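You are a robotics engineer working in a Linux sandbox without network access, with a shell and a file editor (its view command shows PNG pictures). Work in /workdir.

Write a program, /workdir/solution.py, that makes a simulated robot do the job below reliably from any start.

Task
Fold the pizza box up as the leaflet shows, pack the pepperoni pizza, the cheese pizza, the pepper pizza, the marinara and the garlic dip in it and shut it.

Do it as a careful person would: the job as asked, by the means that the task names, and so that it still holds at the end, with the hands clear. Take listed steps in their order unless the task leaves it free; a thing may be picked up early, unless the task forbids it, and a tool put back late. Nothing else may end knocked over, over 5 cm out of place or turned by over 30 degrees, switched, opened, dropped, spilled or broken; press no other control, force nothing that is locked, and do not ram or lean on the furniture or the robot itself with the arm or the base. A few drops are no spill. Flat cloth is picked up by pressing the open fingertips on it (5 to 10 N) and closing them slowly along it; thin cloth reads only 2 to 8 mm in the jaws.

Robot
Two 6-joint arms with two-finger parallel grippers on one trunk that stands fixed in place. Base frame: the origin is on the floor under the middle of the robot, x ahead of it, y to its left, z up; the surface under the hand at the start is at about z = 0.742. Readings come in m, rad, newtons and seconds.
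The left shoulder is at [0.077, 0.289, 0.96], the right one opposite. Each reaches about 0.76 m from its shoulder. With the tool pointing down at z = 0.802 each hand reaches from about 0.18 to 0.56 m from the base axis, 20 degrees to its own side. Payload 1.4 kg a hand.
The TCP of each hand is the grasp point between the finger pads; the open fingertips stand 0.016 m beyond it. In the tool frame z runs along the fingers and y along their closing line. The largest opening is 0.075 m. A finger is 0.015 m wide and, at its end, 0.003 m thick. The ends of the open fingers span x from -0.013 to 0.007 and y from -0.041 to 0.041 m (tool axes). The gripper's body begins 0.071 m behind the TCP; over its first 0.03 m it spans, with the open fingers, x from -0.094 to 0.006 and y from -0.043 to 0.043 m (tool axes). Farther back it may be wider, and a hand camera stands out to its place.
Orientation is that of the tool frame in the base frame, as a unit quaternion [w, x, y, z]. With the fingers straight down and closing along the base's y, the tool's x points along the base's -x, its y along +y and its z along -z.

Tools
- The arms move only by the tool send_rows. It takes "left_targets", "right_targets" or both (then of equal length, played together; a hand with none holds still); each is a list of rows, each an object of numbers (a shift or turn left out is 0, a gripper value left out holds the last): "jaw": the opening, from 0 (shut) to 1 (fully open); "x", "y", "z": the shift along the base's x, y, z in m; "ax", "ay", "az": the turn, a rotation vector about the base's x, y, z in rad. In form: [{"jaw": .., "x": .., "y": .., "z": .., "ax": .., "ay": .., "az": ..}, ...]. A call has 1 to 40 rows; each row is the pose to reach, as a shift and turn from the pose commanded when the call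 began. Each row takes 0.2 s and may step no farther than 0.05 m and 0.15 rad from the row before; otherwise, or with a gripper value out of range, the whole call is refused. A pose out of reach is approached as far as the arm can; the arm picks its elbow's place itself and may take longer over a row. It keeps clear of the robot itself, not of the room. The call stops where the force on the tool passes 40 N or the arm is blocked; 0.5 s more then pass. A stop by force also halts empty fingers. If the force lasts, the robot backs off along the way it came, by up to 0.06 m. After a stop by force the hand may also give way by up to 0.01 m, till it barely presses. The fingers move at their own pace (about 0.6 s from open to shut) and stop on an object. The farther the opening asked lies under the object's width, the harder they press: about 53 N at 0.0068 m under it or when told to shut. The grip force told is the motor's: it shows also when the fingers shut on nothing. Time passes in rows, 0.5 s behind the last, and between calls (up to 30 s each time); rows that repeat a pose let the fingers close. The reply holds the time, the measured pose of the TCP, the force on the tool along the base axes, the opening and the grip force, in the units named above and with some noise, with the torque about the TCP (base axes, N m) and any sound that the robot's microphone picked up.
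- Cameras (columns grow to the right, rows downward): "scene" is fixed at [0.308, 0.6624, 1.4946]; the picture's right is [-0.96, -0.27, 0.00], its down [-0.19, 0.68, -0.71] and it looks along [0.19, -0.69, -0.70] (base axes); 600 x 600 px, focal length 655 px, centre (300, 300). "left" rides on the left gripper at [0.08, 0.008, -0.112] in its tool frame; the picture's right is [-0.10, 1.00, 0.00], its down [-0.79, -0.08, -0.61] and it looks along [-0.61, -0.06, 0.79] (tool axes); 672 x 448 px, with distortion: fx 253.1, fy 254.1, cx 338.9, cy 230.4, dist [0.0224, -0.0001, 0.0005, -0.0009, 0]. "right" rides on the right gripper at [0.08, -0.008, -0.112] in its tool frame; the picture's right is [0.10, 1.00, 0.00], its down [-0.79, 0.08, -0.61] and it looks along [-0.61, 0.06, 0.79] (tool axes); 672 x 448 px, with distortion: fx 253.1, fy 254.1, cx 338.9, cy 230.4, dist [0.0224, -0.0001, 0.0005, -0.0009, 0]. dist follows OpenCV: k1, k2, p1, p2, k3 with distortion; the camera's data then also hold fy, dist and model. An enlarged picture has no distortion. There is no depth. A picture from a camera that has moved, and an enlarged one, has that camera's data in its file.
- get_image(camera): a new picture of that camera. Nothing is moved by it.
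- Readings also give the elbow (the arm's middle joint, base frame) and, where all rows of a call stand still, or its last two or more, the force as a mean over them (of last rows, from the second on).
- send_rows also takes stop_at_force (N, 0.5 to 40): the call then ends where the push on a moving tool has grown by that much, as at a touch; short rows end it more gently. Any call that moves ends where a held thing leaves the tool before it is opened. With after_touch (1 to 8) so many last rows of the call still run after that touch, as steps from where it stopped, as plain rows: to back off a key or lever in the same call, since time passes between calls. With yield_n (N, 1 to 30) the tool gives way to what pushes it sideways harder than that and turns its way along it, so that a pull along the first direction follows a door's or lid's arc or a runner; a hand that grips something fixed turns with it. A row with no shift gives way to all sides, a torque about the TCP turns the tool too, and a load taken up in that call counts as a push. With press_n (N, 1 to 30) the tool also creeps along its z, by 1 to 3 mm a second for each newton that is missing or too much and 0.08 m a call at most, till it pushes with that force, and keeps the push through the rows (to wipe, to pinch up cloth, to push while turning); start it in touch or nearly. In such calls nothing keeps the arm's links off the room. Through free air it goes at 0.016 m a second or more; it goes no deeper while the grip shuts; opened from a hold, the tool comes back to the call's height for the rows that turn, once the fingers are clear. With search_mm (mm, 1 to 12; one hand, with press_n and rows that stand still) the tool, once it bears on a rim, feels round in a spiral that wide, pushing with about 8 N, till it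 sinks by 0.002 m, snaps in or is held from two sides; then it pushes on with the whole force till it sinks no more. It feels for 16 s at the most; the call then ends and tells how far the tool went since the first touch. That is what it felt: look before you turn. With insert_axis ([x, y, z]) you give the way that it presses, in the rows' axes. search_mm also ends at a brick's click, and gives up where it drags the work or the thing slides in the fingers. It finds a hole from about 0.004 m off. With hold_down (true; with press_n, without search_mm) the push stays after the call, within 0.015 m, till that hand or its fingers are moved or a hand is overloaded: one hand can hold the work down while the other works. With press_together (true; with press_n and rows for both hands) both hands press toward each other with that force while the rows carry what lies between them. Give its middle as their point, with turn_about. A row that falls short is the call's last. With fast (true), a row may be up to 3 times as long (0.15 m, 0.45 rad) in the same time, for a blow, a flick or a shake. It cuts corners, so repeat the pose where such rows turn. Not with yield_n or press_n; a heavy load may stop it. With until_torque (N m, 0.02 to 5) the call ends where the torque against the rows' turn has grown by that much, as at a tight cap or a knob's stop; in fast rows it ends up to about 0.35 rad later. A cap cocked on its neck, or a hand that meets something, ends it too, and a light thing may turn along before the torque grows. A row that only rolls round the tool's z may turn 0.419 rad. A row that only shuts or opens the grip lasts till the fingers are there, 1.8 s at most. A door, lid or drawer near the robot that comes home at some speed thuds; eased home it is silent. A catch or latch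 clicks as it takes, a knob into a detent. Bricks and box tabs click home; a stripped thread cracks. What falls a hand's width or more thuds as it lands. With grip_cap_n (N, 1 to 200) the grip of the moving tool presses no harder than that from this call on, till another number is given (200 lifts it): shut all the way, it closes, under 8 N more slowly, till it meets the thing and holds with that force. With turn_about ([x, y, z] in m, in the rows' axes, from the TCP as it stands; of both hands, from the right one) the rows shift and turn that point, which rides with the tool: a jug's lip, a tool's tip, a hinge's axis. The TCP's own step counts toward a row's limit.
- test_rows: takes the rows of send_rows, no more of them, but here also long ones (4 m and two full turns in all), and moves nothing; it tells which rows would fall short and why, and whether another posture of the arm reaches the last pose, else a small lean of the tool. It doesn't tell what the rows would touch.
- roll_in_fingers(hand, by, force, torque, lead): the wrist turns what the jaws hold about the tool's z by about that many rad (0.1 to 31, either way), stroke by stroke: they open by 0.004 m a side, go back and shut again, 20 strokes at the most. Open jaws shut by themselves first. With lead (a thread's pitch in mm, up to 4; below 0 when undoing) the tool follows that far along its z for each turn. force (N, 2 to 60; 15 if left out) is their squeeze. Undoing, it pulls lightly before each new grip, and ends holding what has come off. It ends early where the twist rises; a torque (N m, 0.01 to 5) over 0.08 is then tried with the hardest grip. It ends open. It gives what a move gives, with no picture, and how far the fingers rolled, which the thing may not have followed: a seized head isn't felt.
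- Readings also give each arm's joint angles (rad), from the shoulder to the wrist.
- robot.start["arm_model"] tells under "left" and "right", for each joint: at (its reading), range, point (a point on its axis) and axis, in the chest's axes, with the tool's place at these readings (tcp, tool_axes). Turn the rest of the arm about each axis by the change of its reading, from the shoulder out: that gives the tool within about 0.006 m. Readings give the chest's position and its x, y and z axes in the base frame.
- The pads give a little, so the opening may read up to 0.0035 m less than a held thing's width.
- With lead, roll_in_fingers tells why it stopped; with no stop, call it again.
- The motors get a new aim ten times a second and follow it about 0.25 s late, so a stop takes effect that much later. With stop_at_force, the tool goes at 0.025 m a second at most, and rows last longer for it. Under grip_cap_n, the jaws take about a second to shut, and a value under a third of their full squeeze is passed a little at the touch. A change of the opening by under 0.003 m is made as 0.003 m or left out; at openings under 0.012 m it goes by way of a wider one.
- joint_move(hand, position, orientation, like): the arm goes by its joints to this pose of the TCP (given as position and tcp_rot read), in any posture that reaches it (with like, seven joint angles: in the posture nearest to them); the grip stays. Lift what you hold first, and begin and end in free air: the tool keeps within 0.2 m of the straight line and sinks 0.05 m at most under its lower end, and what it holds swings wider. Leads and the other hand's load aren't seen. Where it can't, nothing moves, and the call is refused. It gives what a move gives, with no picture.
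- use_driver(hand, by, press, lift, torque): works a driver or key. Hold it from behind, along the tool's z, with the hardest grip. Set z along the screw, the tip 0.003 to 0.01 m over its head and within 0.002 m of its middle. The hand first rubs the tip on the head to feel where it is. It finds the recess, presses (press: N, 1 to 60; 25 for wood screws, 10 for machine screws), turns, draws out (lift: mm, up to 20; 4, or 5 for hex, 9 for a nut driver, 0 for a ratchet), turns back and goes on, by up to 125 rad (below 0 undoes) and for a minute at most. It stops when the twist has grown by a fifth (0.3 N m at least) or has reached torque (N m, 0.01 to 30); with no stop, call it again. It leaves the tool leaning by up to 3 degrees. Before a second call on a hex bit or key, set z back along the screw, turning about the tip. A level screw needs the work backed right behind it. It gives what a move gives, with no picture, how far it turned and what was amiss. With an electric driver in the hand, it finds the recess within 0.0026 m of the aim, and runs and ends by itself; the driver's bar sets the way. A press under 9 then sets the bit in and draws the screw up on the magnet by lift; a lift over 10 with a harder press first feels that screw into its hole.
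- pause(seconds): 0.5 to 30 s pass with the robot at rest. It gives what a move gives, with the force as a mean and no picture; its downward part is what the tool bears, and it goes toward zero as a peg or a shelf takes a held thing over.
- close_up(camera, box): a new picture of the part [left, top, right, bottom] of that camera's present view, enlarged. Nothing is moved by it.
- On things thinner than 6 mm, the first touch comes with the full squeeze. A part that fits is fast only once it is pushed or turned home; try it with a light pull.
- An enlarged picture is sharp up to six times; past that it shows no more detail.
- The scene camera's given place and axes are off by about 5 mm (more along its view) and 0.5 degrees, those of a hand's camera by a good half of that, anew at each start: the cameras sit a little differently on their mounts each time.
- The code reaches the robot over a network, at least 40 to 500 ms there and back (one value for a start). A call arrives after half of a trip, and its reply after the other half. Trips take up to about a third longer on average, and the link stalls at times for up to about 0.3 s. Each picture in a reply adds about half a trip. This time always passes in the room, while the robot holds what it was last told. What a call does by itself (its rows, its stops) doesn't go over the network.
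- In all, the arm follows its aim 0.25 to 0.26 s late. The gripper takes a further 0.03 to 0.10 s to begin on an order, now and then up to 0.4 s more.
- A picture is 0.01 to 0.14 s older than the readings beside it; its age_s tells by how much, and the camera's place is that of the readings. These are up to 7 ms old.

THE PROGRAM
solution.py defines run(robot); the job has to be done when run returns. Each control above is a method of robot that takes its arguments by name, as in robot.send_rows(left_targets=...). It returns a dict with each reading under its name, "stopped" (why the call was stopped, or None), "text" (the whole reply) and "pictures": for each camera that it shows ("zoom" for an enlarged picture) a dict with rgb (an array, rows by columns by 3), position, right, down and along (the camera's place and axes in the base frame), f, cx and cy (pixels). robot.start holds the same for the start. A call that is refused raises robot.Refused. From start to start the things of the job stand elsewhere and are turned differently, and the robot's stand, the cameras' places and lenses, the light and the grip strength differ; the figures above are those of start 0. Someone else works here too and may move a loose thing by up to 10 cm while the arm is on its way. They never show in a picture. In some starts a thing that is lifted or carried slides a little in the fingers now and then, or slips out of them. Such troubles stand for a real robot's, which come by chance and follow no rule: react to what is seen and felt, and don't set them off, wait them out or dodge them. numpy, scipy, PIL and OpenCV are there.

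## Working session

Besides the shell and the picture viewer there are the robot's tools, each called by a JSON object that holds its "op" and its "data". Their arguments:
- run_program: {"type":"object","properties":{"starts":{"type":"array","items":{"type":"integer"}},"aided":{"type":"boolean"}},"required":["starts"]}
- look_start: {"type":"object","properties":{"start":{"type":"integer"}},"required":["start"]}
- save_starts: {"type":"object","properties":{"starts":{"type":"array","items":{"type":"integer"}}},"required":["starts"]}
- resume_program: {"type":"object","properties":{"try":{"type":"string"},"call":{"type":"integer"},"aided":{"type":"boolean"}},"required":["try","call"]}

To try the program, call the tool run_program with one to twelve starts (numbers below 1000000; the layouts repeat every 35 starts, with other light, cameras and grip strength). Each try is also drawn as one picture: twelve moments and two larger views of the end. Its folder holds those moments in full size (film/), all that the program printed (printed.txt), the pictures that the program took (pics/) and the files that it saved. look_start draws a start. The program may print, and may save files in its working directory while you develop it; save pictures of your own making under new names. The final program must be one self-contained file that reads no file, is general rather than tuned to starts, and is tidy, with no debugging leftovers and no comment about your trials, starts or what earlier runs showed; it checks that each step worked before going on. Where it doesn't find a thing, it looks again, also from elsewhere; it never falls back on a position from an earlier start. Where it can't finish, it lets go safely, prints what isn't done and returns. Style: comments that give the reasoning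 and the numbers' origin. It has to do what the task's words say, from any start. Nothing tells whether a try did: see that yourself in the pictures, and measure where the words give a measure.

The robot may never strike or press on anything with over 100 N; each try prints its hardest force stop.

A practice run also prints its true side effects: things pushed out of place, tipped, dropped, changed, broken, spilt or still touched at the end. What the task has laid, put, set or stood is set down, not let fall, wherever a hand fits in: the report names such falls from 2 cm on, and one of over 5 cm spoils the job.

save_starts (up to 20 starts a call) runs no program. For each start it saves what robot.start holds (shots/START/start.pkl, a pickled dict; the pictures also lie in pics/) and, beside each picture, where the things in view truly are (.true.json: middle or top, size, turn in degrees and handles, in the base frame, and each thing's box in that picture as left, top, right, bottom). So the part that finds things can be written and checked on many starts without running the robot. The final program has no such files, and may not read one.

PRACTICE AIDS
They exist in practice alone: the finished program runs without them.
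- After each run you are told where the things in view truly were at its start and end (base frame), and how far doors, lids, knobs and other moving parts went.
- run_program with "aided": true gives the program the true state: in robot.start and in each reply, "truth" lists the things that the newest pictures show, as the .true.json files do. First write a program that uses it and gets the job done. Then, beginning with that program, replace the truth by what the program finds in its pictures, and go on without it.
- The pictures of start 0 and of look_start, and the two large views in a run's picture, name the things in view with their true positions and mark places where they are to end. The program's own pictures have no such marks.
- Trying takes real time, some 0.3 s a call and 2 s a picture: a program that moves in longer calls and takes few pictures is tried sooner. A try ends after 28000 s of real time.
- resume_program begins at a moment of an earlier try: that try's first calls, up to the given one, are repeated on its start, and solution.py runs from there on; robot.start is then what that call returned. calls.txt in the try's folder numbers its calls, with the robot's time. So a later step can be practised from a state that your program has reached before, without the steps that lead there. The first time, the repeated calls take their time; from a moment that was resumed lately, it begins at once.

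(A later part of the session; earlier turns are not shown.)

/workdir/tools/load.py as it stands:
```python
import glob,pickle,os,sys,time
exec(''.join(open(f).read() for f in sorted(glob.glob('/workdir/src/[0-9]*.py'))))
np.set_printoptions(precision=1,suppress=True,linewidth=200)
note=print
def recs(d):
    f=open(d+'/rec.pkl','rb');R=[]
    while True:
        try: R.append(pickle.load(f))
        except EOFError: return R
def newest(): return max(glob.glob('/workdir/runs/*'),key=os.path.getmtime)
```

```bash
cd /workdir && cat src/09_fold.py src/10_front.py
```

```text
# ---------------------------------------------------------------------------------------------
# Folding. A crease takes about 0.15 N m. Pushed with a fingertip, that bends the soft arm by
# centimetres; turned in a pinch, by a degree. So flaps are pinched wherever the wrist allows.
# ---------------------------------------------------------------------------------------------

def survey(cell):
    """Find the blank, and by it the errors of both arms and all cameras."""
    belief = cell.belief
    find_box(belief, cell.scene)
    for hand in HANDS:
        belief.see_fingertips(View(hand, cell.robot.start["pictures"][hand]))
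    for hand, s in zip(HANDS, (1, -1)):
        cell.lane = belief.box
        cell.inspect(hand)
        for point, heading in (((-40, s * 80, 0), s * 30), ((90, s * 70, 0), -s * 30), ((60, -s * 70, 0), -s * 60)):
            view = cell.view_of(hand, apply(belief.box, point), 200, heading)
            belief.see_fingertips(view)
            belief.see_box(view)
    cell.lane = belief.box


def prise_path(belief, name, width, tilt, along, lean, flip):
    """One fingertip pins the blank, the other pad catches a flap's edge, and the hand tips over."""
    frame = belief.box @ crease_frame(name, along)
    gap, spare, force = OPEN - 1, 6, 24
    pin = gap - spare - width

    def step(angle, span, push, **more):
        middle = np.array([0, -pin, CARD / 2 + 5.5 * sin(abs(lean))]) + rx(angle) @ (0, span / 2, 0)
        return fingers_at(frame, middle, rx(angle) @ ry(lean) @ rz(flip), span, (0, 0, -push), **more)

    def span(angle):    # from the pinning tip to the flap's edge
        return pin * cos(angle) + np.sqrt(width ** 2 - (pin * sin(angle)) ** 2) - 4

    # The outer tip has to reach the table, a card's thickness lower, and to bear on it a little.
    down = [raised(step(-5.5, gap, 0), 25), step(-5.5, gap, 0), step(-5.5, gap, force)]
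    catch = [step(-5, span(0), force, squeeze=True)]
    lift = [step(angle, span(angle), force, squeeze=True) for angle in np.linspace(0, tilt, 4)]
    leave = [step(tilt, gap, force / 2), step(tilt, gap, 0), raised(step(tilt, gap, 0), 25)]
    return down, catch, lift, leave


def prise(cell, name, width, tilt, places):
    """Bend a flap that lies flat far enough for a finger to get at its edge."""
    belief = cell.belief
    options = [(abs(along) / 30 + abs(lean) / 4 + less / 3, partial(prise_path, belief, name, width, tilt - less, along, lean, flip))
               for along, lean, flip, less in itertools.product(places, (0, -12, 12), (0, 180), (0, 8, 15))]
    hand, (down, catch, lift, leave) = cell.reach_for(options, touching=(name, PANELS[name][0]))
    cell.move(hand, down, speed=50)
    cell.move(hand, catch, speed=20, rest=4, grip_cap_n=13)
    show(cell,hand,'caught')
    cell.move(hand, lift, speed=100)
    show(cell,hand,'lifted')
    cell.move(hand, leave, speed=80)
    belief.box_may_slide(5)
    belief.assume(name, 20, 10)
    cell.inspect(hand)


Grip = namedtuple("Grip", "along radius slant flip depth skew")


def pinch_step(belief, name, grip, folds, skew=0.0, spare=0.0):
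    """The hand on a panel, with the creases at these angles.

    The fingers cross the panel's edge at (along, radius) of its crease's frame and reach that
    depth over it, slanted in its plane from square to the crease. With a skew the panel stands
    across the jaws: its edge on the outer pad, and the inner fingertip on its face.
    """
    frame = (belief.panels(folds)[name] @ crease_frame(name, grip.along)
             @ pose((0, grip.radius, -CARD / 2), rx(skew - 90) @ ry(grip.slant)))
    gap = grip.depth * cos(grip.slant) * np.tan(np.radians(skew)) + CARD / cos(skew)
    return fingers_at(frame, (0, -gap / 2, -grip.depth), rz(grip.flip), min(gap + spare, OPEN),
                      squeeze=not spare, folds=folds)


def spaced(first, last, spacing=15):
    return np.linspace(first, last, 2 + int(abs(last - first) / spacing))


def fold_path(belief, name, grip, farthest, others, weight_at=None):
    first, final = belief[name], 0.6 * farthest

    def step(angle, skew=0.0):
        step = pinch_step(belief, name, grip, {**others, name: angle}, skew)
        return step if weight_at is None else bearing_on(step, apply(belief.box, weight_at), (0, 0, -4))

    around = pinch_step(belief, name, grip, {}, grip.skew, 18)
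    shut = pinch_step(belief, name, grip, {}, grip.skew)
    upright = [step(first + grip.skew - skew, skew) for skew in spaced(grip.skew, 0)[1:]]
    over = [step(angle) for angle in spaced(first + grip.skew, farthest)[1:]]
    back = [step(angle) for angle in spaced(farthest, final)[1:]]
    free = pinch_step(belief, name, grip, {**others, name: final}, spare=30)
    return ([drawn_back(around, grip.depth + 20), around], [shut] + upright, over,
            back + [raised(back[-1], 0), free, drawn_back(free, grip.depth + 20)])


def fold(cell, name, options, enough, grip_force=25, held=()):
    """Pinch a flap and bend it beyond its place. If it went far enough, hold it while the crease sets."""
    belief = cell.belief
    hand, (near, upright, over, leave) = cell.reach_for(options, touching=[name], held=held)
    cell.move(hand, near, speed=60)
    cell.move(hand, upright[:1], rest=2, grip_cap_n=25)
    cell.move(hand, upright[1:], speed=50, rest=2)
    cell.check_pinch(hand)
    cell.move(hand, over, speed=90, grip_cap_n=grip_force)
    show(cell,hand,'over')
    if over[-1].folds[name] >= enough:
        cell.wait(30)
    cell.move(hand, leave, speed=90)
    belief.box_may_slide(6)
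    for crease, angle in leave[-1].folds.items():
        belief.assume(crease, angle, 10 if carries(name, crease) else 3)
    cell.inspect(hand)


def fold_flap(cell, name, farthest, places, others):
    belief = cell.belief
    prise(cell, name, width_of(name), 40, places)
    depth = np.clip(width_of(name) * sin(belief[name]) - 2, 10, 20)
    options = [(abs(along) / 30 + abs(slant) / 8 + abs(lean) / 8,
                partial(fold_path, belief, name, Grip(along, width_of(name), slant, flip, depth, max(0, 90 - lean - belief[name])), farthest, others))
               for along, slant, flip, lean in itertools.product(places, (0, -15, 15, -28, 28), (0, 180), (0, 8))]
    fold(cell, name, options, 0, grip_force=40)


def fold_ear(cell, name):
    belief = cell.belief
    wall = PANELS[name][0]
    up = np.sign(crease_frame(name)[1, 0] * crease_frame(name)[1, 3])    # the way along the crease to the top edge
    for _ in range(3):
        if belief[name] > 68:
            return
        options = [(abs(slant) / 8 + less / 3,
                    partial(fold_path, belief, name, Grip(up * 22, 40, up * 90 + slant, flip, 23, 0), 138 - less,
                            {wall: 88}, crease_frame(wall)[:3, 3]))
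                   for slant, flip, less in itertools.product((0, -15, 15), (0, 180), (0, 10, 25, 45, 60))
                   if 0.64 * (138 - less) - 13 > belief[name] + 5 or less == 0]
        fold(cell, name, options, 125, grip_force=45, held=ANYWHERE)


def carry_path(belief, wall, grip, stages):
    """Hold the box by a wall and take it through these poses and crease angles."""
    around = pinch_step(belief, wall, grip, {}, spare=20)
    held = [pinch_step(belief, wall, grip, stage) for stage in [{}, *stages]]
    free = pinch_step(belief, wall, grip, stages[-1], spare=20)
    return [drawn_back(around, grip.depth + 20), around], held, [free, drawn_back(free, grip.depth + 20)]


def place_in_lane(cell, x):
    """The box's pose on its first line, with its middle this far ahead of the robot."""
    place = cell.lane @ pose(((x - cell.lane[0, 3]) / cell.lane[0, 0], 0, 0))
    place[2, 3] = cell.belief["box"][2]
    return place


def slide_path(belief, wall, grip, goal):
    return carry_path(belief, wall, grip, [{"box": between(belief.box, goal, share)} for share in (0.5, 1)])


def slide_box(cell, x):
    belief, goal = cell.belief, place_in_lane(cell, x)
    options = [(abs(along - 40) / 30 + abs(slant) / 15, partial(slide_path, belief, wall, Grip(s * along, WALL, slant, flip, 25, 0), goal))
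               for (wall, s), along, slant, flip in itertools.product(zip(HANDS, (1, -1)), (0, -35, 35), (0, -15, 15, -30, 30), (0, 180))]
    hand, (near, held, leave) = cell.reach_for(options, touching=HANDS)
    cell.move(hand, near, speed=60)
    cell.move(hand, held[:1], rest=2, grip_cap_n=50)
    cell.move(hand, held[1:] + leave, speed=80)
    belief.state[belief.part["box"][[0, 1, 5]]] = *goal[:2, 3], np.degrees(rotvec(goal[:3, :3])[2])
    belief.box_may_slide(6)
    cell.inspect(hand)


def tipped(box, crease, angle):
    """The box's pose when it is tipped over one of the base's creases."""
    frame = crease_frame(crease)
    return box @ about(frame[:3, 3], -np.radians(angle) * frame[:3, 0])


def tip_path(belief, wall, grip, crease, farthest):
    first, final = belief[crease], 0.64 * farthest - 13
    stages = [{"box": tipped(belief.box, crease, angle), crease: max(angle, first)} for angle in spaced(0, farthest)[1:]]
    stages += [{"box": tipped(belief.box, crease, angle), crease: max(angle, final)} for angle in spaced(farthest, 0)[1:]]
    return carry_path(belief, wall, grip, stages)


def tip_box(cell, crease, farthest):
    """Tip the box by a side wall, so that the table bends the panels beyond a crease."""
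    belief = cell.belief
    options = [(abs(along) / 30 + abs(slant) / 15 + less / 3,
                partial(tip_path, belief, wall, Grip(along, WALL, slant, flip, 28, 0), crease, farthest - less))
               for wall, along, slant, flip, less in itertools.product(HANDS, (0, -35, 35), (0, -15, 15, -30, 30), (0, 180), (0, 10, 20))]
    hand, (near, held, leave) = cell.reach_for(options, touching=HANDS)
    cell.move(hand, near, speed=60)
    cell.move(hand, held[:1], rest=2, grip_cap_n=50)
    n=len(held)//2+1
    cell.move(hand, held[1:n], speed=80);show(cell,hand,'tipped');snap(cell,r=250)
    cell.move(hand, held[n:] + leave, speed=80)
    belief.box_may_slide(8)
    belief.assume(crease, leave[-1].folds[crease], 10)
    cell.inspect(hand)


def hook_inner_wall(cell):
    belief = cell.belief
    skew = 90 - belief["front"] - belief["top"] - belief["inner"]
    options = [(abs(along) / 15 + abs(slant) / 10 + less / 4,
                partial(fold_path, belief, "inner", Grip(along, width_of("inner"), slant, flip, 17 / cos(slant), skew), 95 - less, {"front": belief["front"]}))
               for along, slant, flip, less in itertools.product((0, -15, 15), (0, -15, 15, -28, 28), (0, 180), (0, 10, 20))]
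    fold(cell, "inner", options, 180)


Poise = namedtuple("Poise", "along lean slant flip")


def push_step(belief, name, poise, folds, width, overlap, gap, force):
    """The outer finger, or both when shut, behind a panel and reaching so far in from its edge."""
    panel = belief.panels(folds)[name] @ crease_frame(name, poise.along)
    rotation = (belief.box @ crease_frame(name))[:3, :3] @ rx(poise.lean)
    _, radial, inward = panel[:3, :3].T
    _, outward, up = rotation.T
    # A panel that overhangs the fingertip bears on the finger with its edge.
    point = apply(panel, (0, width, -CARD / 2)) - overlap * (up if up @ inward > 0 else radial)
    frame = pose(point + outward * (-gap / 2 if gap else 3), rotation)
    step = fingers_at(frame, (0, 0, 0), ry(poise.slant) @ rz(poise.flip), gap, folds=folds)
    sunk = belief["box"][2] - CARD / 2 - apply(step.tool, hand_points(gap))[:, 2].min()
    # Part of the push goes toward the crease, so that a slip takes the finger away from the edge.
    return raised(step, max(sunk, 0))._replace(push=np.r_[force * (inward - 0.5 * radial), 0, 0, 0])


def drawn_out(belief, name, step, distance):
    """The step moved level, away from a crease of the flat blank."""
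    return step._replace(tool=pose(distance * (belief.box @ crease_frame(name))[:3, 1]) @ step.tool, push=NO_PUSH)


def double_path(belief, name, poise, farthest, others):
    final = {**others, name: farthest}
    stages = [{crease: belief[crease] + share * (angle - belief[crease]) for crease, angle in final.items()}
              for share in np.linspace(0, 1, 7)]
    over = [push_step(belief, name, poise, folds, width_of(name), 16, 0, 3) for folds in stages]
    behind = drawn_out(belief, name, over[0], 12)
    press = bearing_on(over[-1], apply(over[-1].tool, TIP), (0, 0, -6))
    return [raised(behind, 35), behind], over, [press], [raised(step, 6) for step in over[:2:-1]] + [raised(over[3], 45)]


def double_over(cell, name, poises, others):
    """Push a standing flap right over onto its neighbour, so that it rests beyond the square."""
    belief = cell.belief
    options = [(abs(poise.along) / 15 + abs(poise.slant) / 10 + abs(poise.lean + 10) / 10,
                partial(double_path, belief, name, poise, 162, others)) for poise in poises]
    hand, (near, over, press, leave) = cell.reach_for(options, [name, PANELS[name][0], *others], held=ANYWHERE)
    cell.move(hand, near, speed=60)
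    cell.work(hand, over, stride=9)
    cell.move(hand, press, rest=2);show(cell,hand,'doubled')
    cell.wait(30);show(cell,hand,'held')
    cell.move(hand, leave, speed=80)
    belief.box_may_slide(4)
    belief.assume(name, 95, 10)
    for crease in others:
        belief.assume(crease, 4, 4)
    cell.inspect(hand)


def roll_path(belief, poise):
    ridge = width_of("front") + width_of("top")

    def lifting(angle, lean, gap=OPEN - 1):
        return push_step(belief, "front", poise._replace(lean=lean), {"front": angle}, ridge, 14, gap, 4)

    def pressing(angles, lean, force, **more):
        """The finger on the lid's side presses the inner wall down; the other one backs the front wall."""
        folds = dict(zip(("front", "top", "inner"), angles))
        panels = panel_poses({**belief.angles, **folds})
        point = apply(panels["inner"], (-132.5 - 35, poise.along, -CARD / 2))
        corners = apply(panels["top"], [(-125.8, poise.along, -CARD / 2), (-132.5, poise.along, -CARD / 2)])
        across = ry(lean)[:, 0]
        gap = ((point - corners) @ across).max()
        return fingers_at(belief.box, point - across * gap / 2, ry(lean) @ rx(-poise.slant) @ rz(90 + poise.flip), gap,
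                          (0, 0, -force), folds=folds, **more)

    rise = [lifting(angle, poise.lean) for angle in spaced(belief["front"], 86)]
    behind = drawn_out(belief, "front", rise[0], 10)
    over = [lifting(87, -26), lifting(87, -26, 42)]
    down = [pressing((85, 10, 106), -8, 4), pressing((87, 10, 120), 0, 4), pressing((89, 20, 126), 0, 4)]
    shut = pressing((90, 57, 123), 0, 0, squeeze=True)
    return ([drawn_back(behind, 65), behind], rise + over + down,
            [bearing_on(raised(shut, 6), apply(shut.tool, TIP), (0, 0, -12))])


def ridge_path(belief, y, slant, lean):
    step = fingers_at(belief.box, (-70.5, y, WALL + 4), rx(slant) @ ry(lean))
    return ([raised(step, 25), raised(step, 4)],
            [bearing_on(step, apply(step.tool, TIP), belief.box[:3, :3] @ (0.15, 0, -1) * force) for force in (8, 24, 33)])


def lock_front(cell, holder, shut):
    """Press the rolled wall down with the other hand till its tabs click, and tell whether they did."""
    belief, hand, s = cell.belief, OTHER[holder], 1 if holder == "right" else -1
    paths = [(abs(y - 55) / 15 + slant / 10 + lean / 5, partial(ridge_path, belief, s * y, -s * slant, -lean))
             for y, slant, lean in itertools.product((55, 70), (0, 10, 20, 30, 40), (0, 8))]
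    cost, make = Planner(cell, hand, ("top", "inner", "front")).best((dislike, make()[0], make) for dislike, make in paths)
    if cost > cell.TOO_TIGHT:
        raise Trouble("no arm can press the front wall down")
    note('ridge',cost,make.args[1:])
    cell.lift_off(hand)
    cell.arrive(hand, make()[0][0], belief["box"][:2], True)
    near, (touch, firm, hard) = make()
    cell.move(hand, near + [touch], speed=40, rest=2)
    clicks, loose = cell.clicks, raised(shut, 0)._replace(squeeze=False)
    # Squeezing brings the tabs over their slots but also jams them, so the jaws are set to just
    # over three cards' thickness. Should the tabs miss, the jaws work them to and fro.
    for gap, press in ((9.5, firm), (9.5, hard), (4, hard), (10, hard), (4, hard), (16, hard)):
        if cell.clicks < clicks + 2:
            cell.move(holder, [loose._replace(gap=gap)], rest=3)
            cell.move(hand, [press], speed=40, rest=12);show(cell,hand,f'press {gap}')
    cell.move(hand, near[::-1], speed=60)
    return cell.clicks > clicks


def roll_front(cell):
    belief = cell.belief
    options = [(abs(y) / 15 + abs(slant - 38) / 4 + (lean + 24) / 4, partial(roll_path, belief, Poise(y, lean, slant, flip)))
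               for y, lean, slant, flip in itertools.product((0, -8, 8), (-24, -16, -8), (30, 38, 45), (0, 180))]
    hand, (near, roll, [shut]) = cell.reach_for(options, ("inner", "top", "front"), ["left"], held=ON_BASE)
    cell.move(hand, near, speed=60)
    cell.work(hand, roll, stride=10, most=18, grip_cap_n=45)
    cell.move(hand, [shut], speed=40, rest=10);show(cell,hand,'shut')
    if not 5 < belief.gap(hand) < 16:
        raise Trouble("the front wall hasn't rolled over")
    for name, angle in {**shut.folds, "left front ear": 90, "right front ear": 90, "left": 89, "right": 89}.items():
        belief.assume(name, angle, 1)
    locked = lock_front(cell, hand, shut)
    free = raised(shut, 0)._replace(gap=25 if locked else OPEN - 1, squeeze=False)
    cell.move(hand, [free, drawn_back(free, 65)], speed=60)
    for name, angle in zip(("front", "top", "inner"), (89.5, 82, 97) if locked else (52, 31, 89)):
        belief.assume(name, angle, 0.5 if locked else 5)
    cell.inspect(hand)
```

```bash
cd /workdir && cat src/11_lid.py src/dev.py tools/off.py
```

```text
def raise_path(belief, wing, grip, swivel):
    """The wing swivels between the pads, so that the wrist needn't make the whole turn."""
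    def step(angle, spare=0):
        return pinch_step(belief, wing, grip._replace(slant=grip.slant + swivel * angle / 90), {"back": angle}, spare=spare)

    around, free = step(belief["back"], 20), step(56, 30)
    return ([drawn_back(around, 50), around], [step(angle) for angle in spaced(belief["back"], 93)],
            [step(angle) for angle in spaced(93, 56)] + [free, drawn_back(free, 60)])


def raise_lid(cell):
    belief = cell.belief
    options = [(swivel / 15, partial(raise_path, belief, side + " flap", Grip(0, 24, s * lean, flip, 10, 0), s * swivel))
               for (side, s), lean, swivel, flip in itertools.product(zip(HANDS, (1, -1)), (0, 12, 24), (0, 20, 40, 55), (0, 180))]
    hand, (near, up, leave) = cell.reach_for(options, ("left flap", "right flap"), held=ON_BASE)
    cell.move(hand, near, speed=60)
    cell.move(hand, up[:1], rest=4, grip_cap_n=14)
    cell.check_pinch(hand)
    cell.move(hand, up[1:], speed=70);show(cell,hand,'up')
    cell.wait(30);snap(cell,r=250)
    cell.move(hand, leave, speed=70)
    belief.box_may_slide(4)
    belief.assume("back", 54, 10)
    belief.assume("lid", 0, 2)
    cell.inspect(hand)


def fold_lip(cell):
    belief = cell.belief
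    options = [(abs(along) / 30 + abs(slant) / 8 + skew / 15 + less / 3,
                partial(fold_path, belief, "lip", Grip(along, width_of("lip"), slant, flip, 22, skew), 135 - less, {}))
               for along, slant, flip, skew, less in itertools.product((0, -30, 30), (0, -15, 15, -30, 30), (0, 180), (25, 40, 55), (0, 15))]
    fold(cell, "lip", options, 180, grip_force=40)


def shut_path(belief, poise):
    def pushing(back, lid):
        return push_step(belief, "lid", poise, {"back": back, "lid": lid}, width_of("lid"), 22, OPEN - 1, 1)

    def tucking(back, ajar, lip, force, off=0):
        """One fingertip on the lid, the other on the lip."""
        folds = {"back": back, "lid": 180 - ajar - back, "lip": lip}
        panels = panel_poses({**belief.angles, **folds})
        far = apply(panels["lid"], (270 - 30, -poise.along, -CARD / 2))
        near = apply(panels["lip"], (270 + 25, -poise.along, -CARD / 2 - off))
        run, _, rise = far - near
        return fingers_at(belief.box, (far + near) / 2, ry(-np.degrees(np.arctan2(rise, run))) @ rx(poise.slant) @ rz(poise.flip - 90),
                          np.hypot(run, rise), (force, 0, -1), folds=folds)

    rest = belief["lip"]
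    swing = [pushing(back, belief["lid"]) for back in spaced(belief["back"], 90)]
    swing += [pushing(90, lid) for lid in spaced(belief["lid"], 58)[1:]]
    behind = drawn_out(belief, "lid", swing[0], 12)
    tuck = [tucking(90, 27, rest, 0, off=10), tucking(90, 24, rest, 0), tucking(85, 23, 105, 3), tucking(86, 12, 103, 3)]
    return [drawn_back(behind, 75), behind], swing, tuck


def shut_lid(cell):
    belief = cell.belief
    options = [(abs(poise.along) / 15 + abs(poise.lean - 10) / 10 + abs(poise.slant) / 10, partial(shut_path, belief, poise))
               for poise in itertools.starmap(Poise, itertools.product((0, -20, 20), (0, 10, 20), (0, -20, 20), (0, 180)))]
    hand, (near, swing, tuck) = cell.reach_for(options, ("lid", "lip", "inner", "top"), held=ON_RIDGE)
    cell.move(hand, near, speed=60)
    cell.work(hand, swing, stride=25, most=4)
    snap(cell)
    cell.work(hand, tuck, stride=8, most=6, grip_cap_n=20)
    snap(cell)
    return hand

# ======================= development only =======================
import pickle as _pk, os as _os, time as _time
np.set_printoptions(precision=1,suppress=True,linewidth=220)
_log=open('log.txt','w'); _S={'n':0,'calls':0,'truth':{},'cell':None}
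def note(*a):
    _log.write(' '.join(f'{x:.2f}' if isinstance(x,(float,np.floating)) else str(x) for x in a)+'\n');_log.flush()
_N={'left side':'left','right side':'right','front wall':'front','wall top':'top','inner wall':'inner','back wall':'back','left lid wing':'left flap','right lid wing':'right flap','front flap':'lip','lid flap':'lip'}
def _sh(n): return {'left':'L','right':'R'}.get(n,''.join(w[0] for w in n.split()) if ' ' in n else n)
class Spy:
    def __init__(s,r): s._r=r; s.start=r.start; s.Refused=r.Refused; s._t(r.start)
    def _t(s,r):
        _S['truth']={_N.get(n:=x['name'].replace('pizza box ',''),n):x for x in r.get('truth',[])}
    def __getattr__(s,n):
        def f(**k):
            r=getattr(s._r,n)(**k);_S['calls']+=1;s._t(r)
            for l in r['text'].split('\n'):
                if any(w in l for w in('sound','click','heard','thud','left the','slip','reach','stopped')): note('  TEXT',l)
            return r
        return f
def truth(full=False):
    T=_S['truth'];b=T.get('pizza box')
    now={_sh(k):(f"{v['now']:.0f}" if abs(v['now'])>2.5 else '0') for k,v in sorted(T.items()) if 'now' in v}
    if b: now['box']='(%.0f %.0f %.0f y%.0f t%.0f)'%(*np.array(b['centre'])*1000,b['yaw']+90,b['tilt'])
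    old=_S.setdefault('told',{});out=' '.join(f'{k}={v}' for k,v in now.items() if old.get(k,'0')!=v or(full and v!='0'));old.update(now)
    return 'T '+out if out else ''
def est(b): return f"E {b['box'][[0,1,2,5]]} "+' '.join(f'{_sh(k)}={b[k]:.0f}'+'?'*(k in b.vague()) for k in sorted(CREASES) if abs(b[k])>2.5)
def show(cell,h,t='',finger=0):
    b=cell.belief;a=cell.arms[h];want=apply(inverse(b.box)@a.step.tool,TIP+(0,finger*a.step.gap/2,0));r=b.reading
    note(f"#{_S['calls']} {t} {h[0]} tip",cell.tip(h,finger),'err',cell.tip(h,finger)-want,'F',np.array(r[h+'_ft_force']),f"gap {b.gap(h):.1f}/{r[h+'_finger_force']:.0f}",truth())
def tell_fit(self,view):
    _S['q'].append(f'{self.share:.2f}'+','.join(map(_sh,self.doubted[:3])))
    im=view.rgb[...,::-1].copy();l=self.outline(view,np.arange(len(EDGE_POINT)),self.robot_solids(view.camera))
    for p,s in zip(l.pixels,self.support(view,l)): cv2.circle(im,(int(p[0]*8),int(p[1]*8)),7,(255,0,0) if s>.5 else (0,0,255),-1,cv2.LINE_AA,3)
    cv2.imwrite(f"fit_{_S['calls']:03}_{view.camera}.jpg",im)
_see=Belief.see_box
def _see_box(self,view,*a):
    n=f"{_S['calls']:03}_{view.camera}";_S['q']=[]
    pre=(self.state.copy(),self.covariance.copy(),{k:v for k,v in self.reading.items() if k!='pictures'})
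    _pk.dump((pre,{k:v for k,v in view.__dict__.items() if k!='tree'},_S['truth'],{k:v for k,v in _S['start'].items() if k!='pictures'}),open(f'look_{n}.pkl','wb'))
    ok=_see(self,view,*a)
    e,t=errs(self) if ok else "LOST",truth()
    if e or t or len(_S['q'])>1 or self.share<.85: note(f"  look {n} q={'/'.join(_S['q'])}",e,t)
    return ok
Belief.see_box=_see_box
def snap(cell,p=(0,0,20),r=130,cam='scene'):
    v=cell.close_up(apply(cell.belief.box,p),r) if cam=='scene' else cell.picture(cam)
    cv2.imwrite(f"snap_{_S['calls']:03}.jpg",v.rgb[...,::-1]);note('  snap',_S['calls'],truth())
def mark(cell,name):
    cell.belief.reading=cell.robot.pause(seconds=.5)
    d={k:v for k,v in cell.__dict__.items() if k not in('robot','belief','arms','scene')}
    _pk.dump((_S['start'],cell.belief.state,cell.belief.covariance,{h:(a.command,a.joints,a.heading,tuple(a.step)) for h,a in cell.arms.items()},d,_S['calls']),open(f'mark_{name}.pkl','wb'))
    note('MARK',name,'call',_S['calls'],'t',cell.belief.reading['time'])
def begin(robot,saved=None):
    robot=Spy(robot);_S['start']=now=robot.start
    if saved is None: return Cell(robot)
    robot.start,x,P,arms,d,_S['calls']=_pk.load(open(saved,'rb'));_S['start']=robot.start
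    cell=Cell(robot);cell.__dict__.update(d);b=cell.belief;b.state,b.covariance,b.reading=x,P,now
    for h,a in cell.arms.items(): a.command,a.joints,a.heading,s=arms[h];a.step=Step(*s);a.step=a.step._replace(push=np.r_[a.step.push,0,0,0][:6])
    return cell
def zoomtip(cell,h,box=(270,140,410,233)):
    im=cell.robot.close_up(camera=h,box=list(box))['pictures']['zoom']['rgb'];cv2.imwrite(f"snap_{_S['calls']:03}.jpg",np.asarray(im)[...,::-1])
def brief(a):
    if isinstance(a,dict): return '{'+' '.join(f'{_sh(k)}:{brief(v)}' for k,v in a.items())+'}'
    if isinstance(a,(tuple,list)): return '('+' '.join(map(brief,a))+')'
    if isinstance(a,np.ndarray): return brief(list(a[:3,3] if a.ndim>1 else a))
    return f'{a:.0f}' if isinstance(a,(float,np.floating)) else str(a)[:30]
def guarded(f):
    def run(robot):
        try: f(robot)
        except Exception:
            import traceback;note(traceback.format_exc()[-700:])
    return run
def errs(b):
    T=_S['truth'];out=[f"{_sh(k)}={b[k]:.0f}{'?'*(k in b.vague())}"+(f"({T[k]['now']:.0f})" if k in T else '') for k in CREASES if k in b.vague() or k in T and abs(b[k]-T[k]['now'])>3.5]
    if 'pizza box' in T:
        t=T['pizza box'];d=b['box'][[0,1,2,5]]-[*np.array(t['centre'])*1000,t['yaw']+90]
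        if np.abs(d-_S.get('d',0)).max()>2.5: out.append(f'dbox={d}');_S['d']=d
    elif not T: return est(b)
    return 'E '+' '.join(out) if out else ''
exec(open('/workdir/tools/load.py').read())
import json,copy
def show(*a,**k): pass
_d=open('/workdir/src/dev.py').read();exec(_d[_d.index('def brief'):_d.index('def guarded')]);_sh=str
def snap(*a,**k): pass
class Fake:
    """Ideal kinematics, no physics."""
    class Refused(Exception): pass
    def __init__(s,n):
        s.start=pickle.load(open(f'/workdir/shots/{n}/start.pkl','rb'));s.r={k:v for k,v in s.start.items() if k!='pictures'};s.r['stopped']=None;s.r['text']='';s.t=0
    def send_rows(s,**k):
        s.r=dict(s.r)
        for h in HANDS:
            rows=k.get(h+'_targets')
            if rows:
                s.t+=.2*len(rows)+.5
                P=read_pose(s.r,h);w=rows[-1]
                s.r[h+'_position']=list(P[:3,3]/1000+[w['x'],w['y'],w['z']])
                x,y,z,q=Rotation.from_matrix(turn([w['ax'],w['ay'],w['az']])@P[:3,:3]).as_quat();s.r[h+'_tcp_rot']=[q,x,y,z]
                s.r[h+'_finger_gap']=max(w['jaw']*.075,.0025 if k.get('grip_cap_n') else .008)
        return s.r
    def pause(s,seconds): s.t+=seconds;return s.r
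def true_things(n):
    T={}
    for c in('scene','left','right'):
        for x in json.load(open(f'/workdir/shots/{n}/pics/000_{c}.true.json'))['things']: T[x['name']]=x
    return T
def fake(n,x=None,**angles):
    cell=Cell(Fake(n));b=cell.belief;t=true_things(n)['pizza box']
    b.state[b.part['box']]=[*np.array(t['centre'])*1000,0,0,t['yaw']+90]
    cell.lane=b.box
    if x is not None: b.state[b.part['box'][:3]]=apply(b.box,((x-b['box'][0])/b.box[0,0],0,0))
    for k,v in angles.items(): b.state[b.part[k.replace('_',' ')]]=v
    cell.look=lambda *a:1.0
    return cell
from scipy.spatial import HalfspaceIntersection
from scipy.optimize import linprog
_V={}
def verts(pl):
    k=pl.tobytes()
    if k not in _V:
        r=linprog([0,0,0,-1],A_ub=np.c_[pl[:,:3],np.ones(len(pl))],b_ub=-pl[:,3],bounds=[(None,None)]*4)
        _V[k]=HalfspaceIntersection(pl,r.x[:3]).intersections
    return _V[k]
def draw(cell,steps={},folds={},zoom=0.55,centre=(380,-50,850),views=('top','side'),size=400):
    """steps: hand -> Step"""
    b=cell.belief;S=[]
    for h,col in(('left',(60,160,60)),('right',(200,90,60))):
        st=steps.get(h) or cell.arms[h].aimed();folds={**folds,**st.folds}
        S+=[(f,p,col) for f,p in hand_solids(st.tool,st.gap)+link_solids(*b.chains[h].forward(b.joints_for(h,st.tool))[1:])]
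    S+=[(b.box@f,p,(200,200,200)) for f,p in zip(panel_poses({**b.angles,**folds}).values(),PANEL_SOLIDS)]
    S+=[(np.eye(4),block((0,-400,745),(145,400,865)),(90,90,90))]
    out=[]
    for v in views:
        R={'top':np.array([[1,0,0],[0,-1,0],[0,0,1.]]),'side':np.array([[1,0,0],[0,0,-1],[0,-1,0.]])@b.box[:3,:3].T,'front':np.array([[0,-1,0],[0,0,-1],[-1,0,0.]])@b.box[:3,:3].T}[v]
        im=np.full((size,size,3),255,np.uint8)
        P=[((apply(f,verts(p))-centre)@R.T*zoom+size/2,c) for f,p,c in S]
        for q,c in sorted(P,key=lambda e:e[0][:,2].mean()):
            h=cv2.convexHull(np.int32(q[:,:2]*4));o=im.copy();cv2.fillConvexPoly(o,h,c,cv2.LINE_AA,2);im=cv2.addWeighted(o,.5,im,.5,0);cv2.polylines(im,[h],True,(0,0,0),1,cv2.LINE_AA,2)
        out.append(im)
    return np.vstack(out)
def mark(*a): pass
def resumed(f='/workdir/m.pkl'):
    start,x,P,arms,d,_=pickle.load(open(f,'rb'))
    r=Fake(0);r.start=start;r.r={k:v for k,v in start.items() if k!='pictures'};r.r['stopped']=None
    cell=Cell(r);cell.__dict__.update(d);b=cell.belief;b.state,b.covariance=x,P
    for h,a in cell.arms.items():
        a.command,a.joints,a.heading,s=arms[h];a.step=Step(*s);a.step=a.step._replace(push=np.r_[a.step.push,0,0,0][:6])
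        r.r[h+'_position']=list(a.command[:3,3]/1000);x_,y,z,q=Rotation.from_matrix(a.command[:3,:3]).as_quat();r.r[h+'_tcp_rot']=[q,x_,y,z]
    b.reading=r.r;cell.look=lambda *a:1.0
    return cell
def why(P,steps):
    out=[]
    for s in steps:
        j=P.belief.joints_for(P.hand,s.tool);pts=apply(s.tool,hand_points(s.gap));_,_,e,w,m,_=P.chain.forward(j)[1];L=np.r_[np.linspace(e,w,6),[m]]
        tp,ed=P.card(s.folds);lim=np.degrees(np.minimum(j-P.chain.limits[:,0],P.chain.limits[:,1]-j));lim[2]=(np.degrees(j[2])-14)/3
        out.append((lim.min(),lim.argmin()+1,min(P.TRUNK(pts),P.TRUNK(L)-45),min(P.other(pts)-15,P.other(L)-60),min(tp(pts),distance_to(hand_solids(s.tool,s.gap))(ed)),P.clutter(pts)))
    o=np.array(out);k=o.argmin(0)
    return f'room {o[k[0],0]:.0f}(J{o[k[0],1]:.0f}@{k[0]}) '+' '.join(f'{n} {o[k[i],i]:.0f}@{k[i]}' for i,n in((2,'trunk'),(3,'other'),(4,'card'),(5,'clutter')))+f' /{len(steps)}'
_choose=Cell.choose
def _choose2(self,options,touching=(),hands=HANDS,held=False):
    options=list(options)
    r=c,h,m,hold=_choose(self,options,touching,hands,held)
    if m:
        if VERB: print('  >',why(Planner(self,h,touching,[self.belief.joints_for(OTHER[h],self.parking(OTHER[h]).tool)]),[s for p in m() for s in p]),f'cost {c:.0f}')
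        self.chosen=h,m
    elif VERB:
        for h in hands:
            P=Planner(self,h,touching,[self.belief.joints_for(OTHER[h],self.parking(OTHER[h]).tool)])
            R=sorted(((-min(P.chain.room(self.belief.joints_for(h,s.tool)) for p in m() for s in p),i) for i,(d,m) in enumerate(options)))
            for _,i in R[:3]: m=options[i][1];print('  no:',h,brief(m.args[1:]),why(P,[s for p in m() for s in p]))
    return r
Cell.choose=_choose2;VERB=True
def film(cell,hand,steps,k=5,**kw):
    cv2.imwrite('/workdir/v/m.png',np.hstack([draw(cell,{hand:steps[i]},**kw) for i in np.linspace(0,len(steps)-1,k).round().astype(int)]))
Arm.lag=lambda s:np.zeros(3)

Belief.see_box=lambda s,v,*a:(s.covariance.__imul__(0.01),True)[1]
Belief.see_fingertips=lambda s,v:True
Cell.picture=lambda s,c:None
Cell.check_pinch=lambda s,h:None
```

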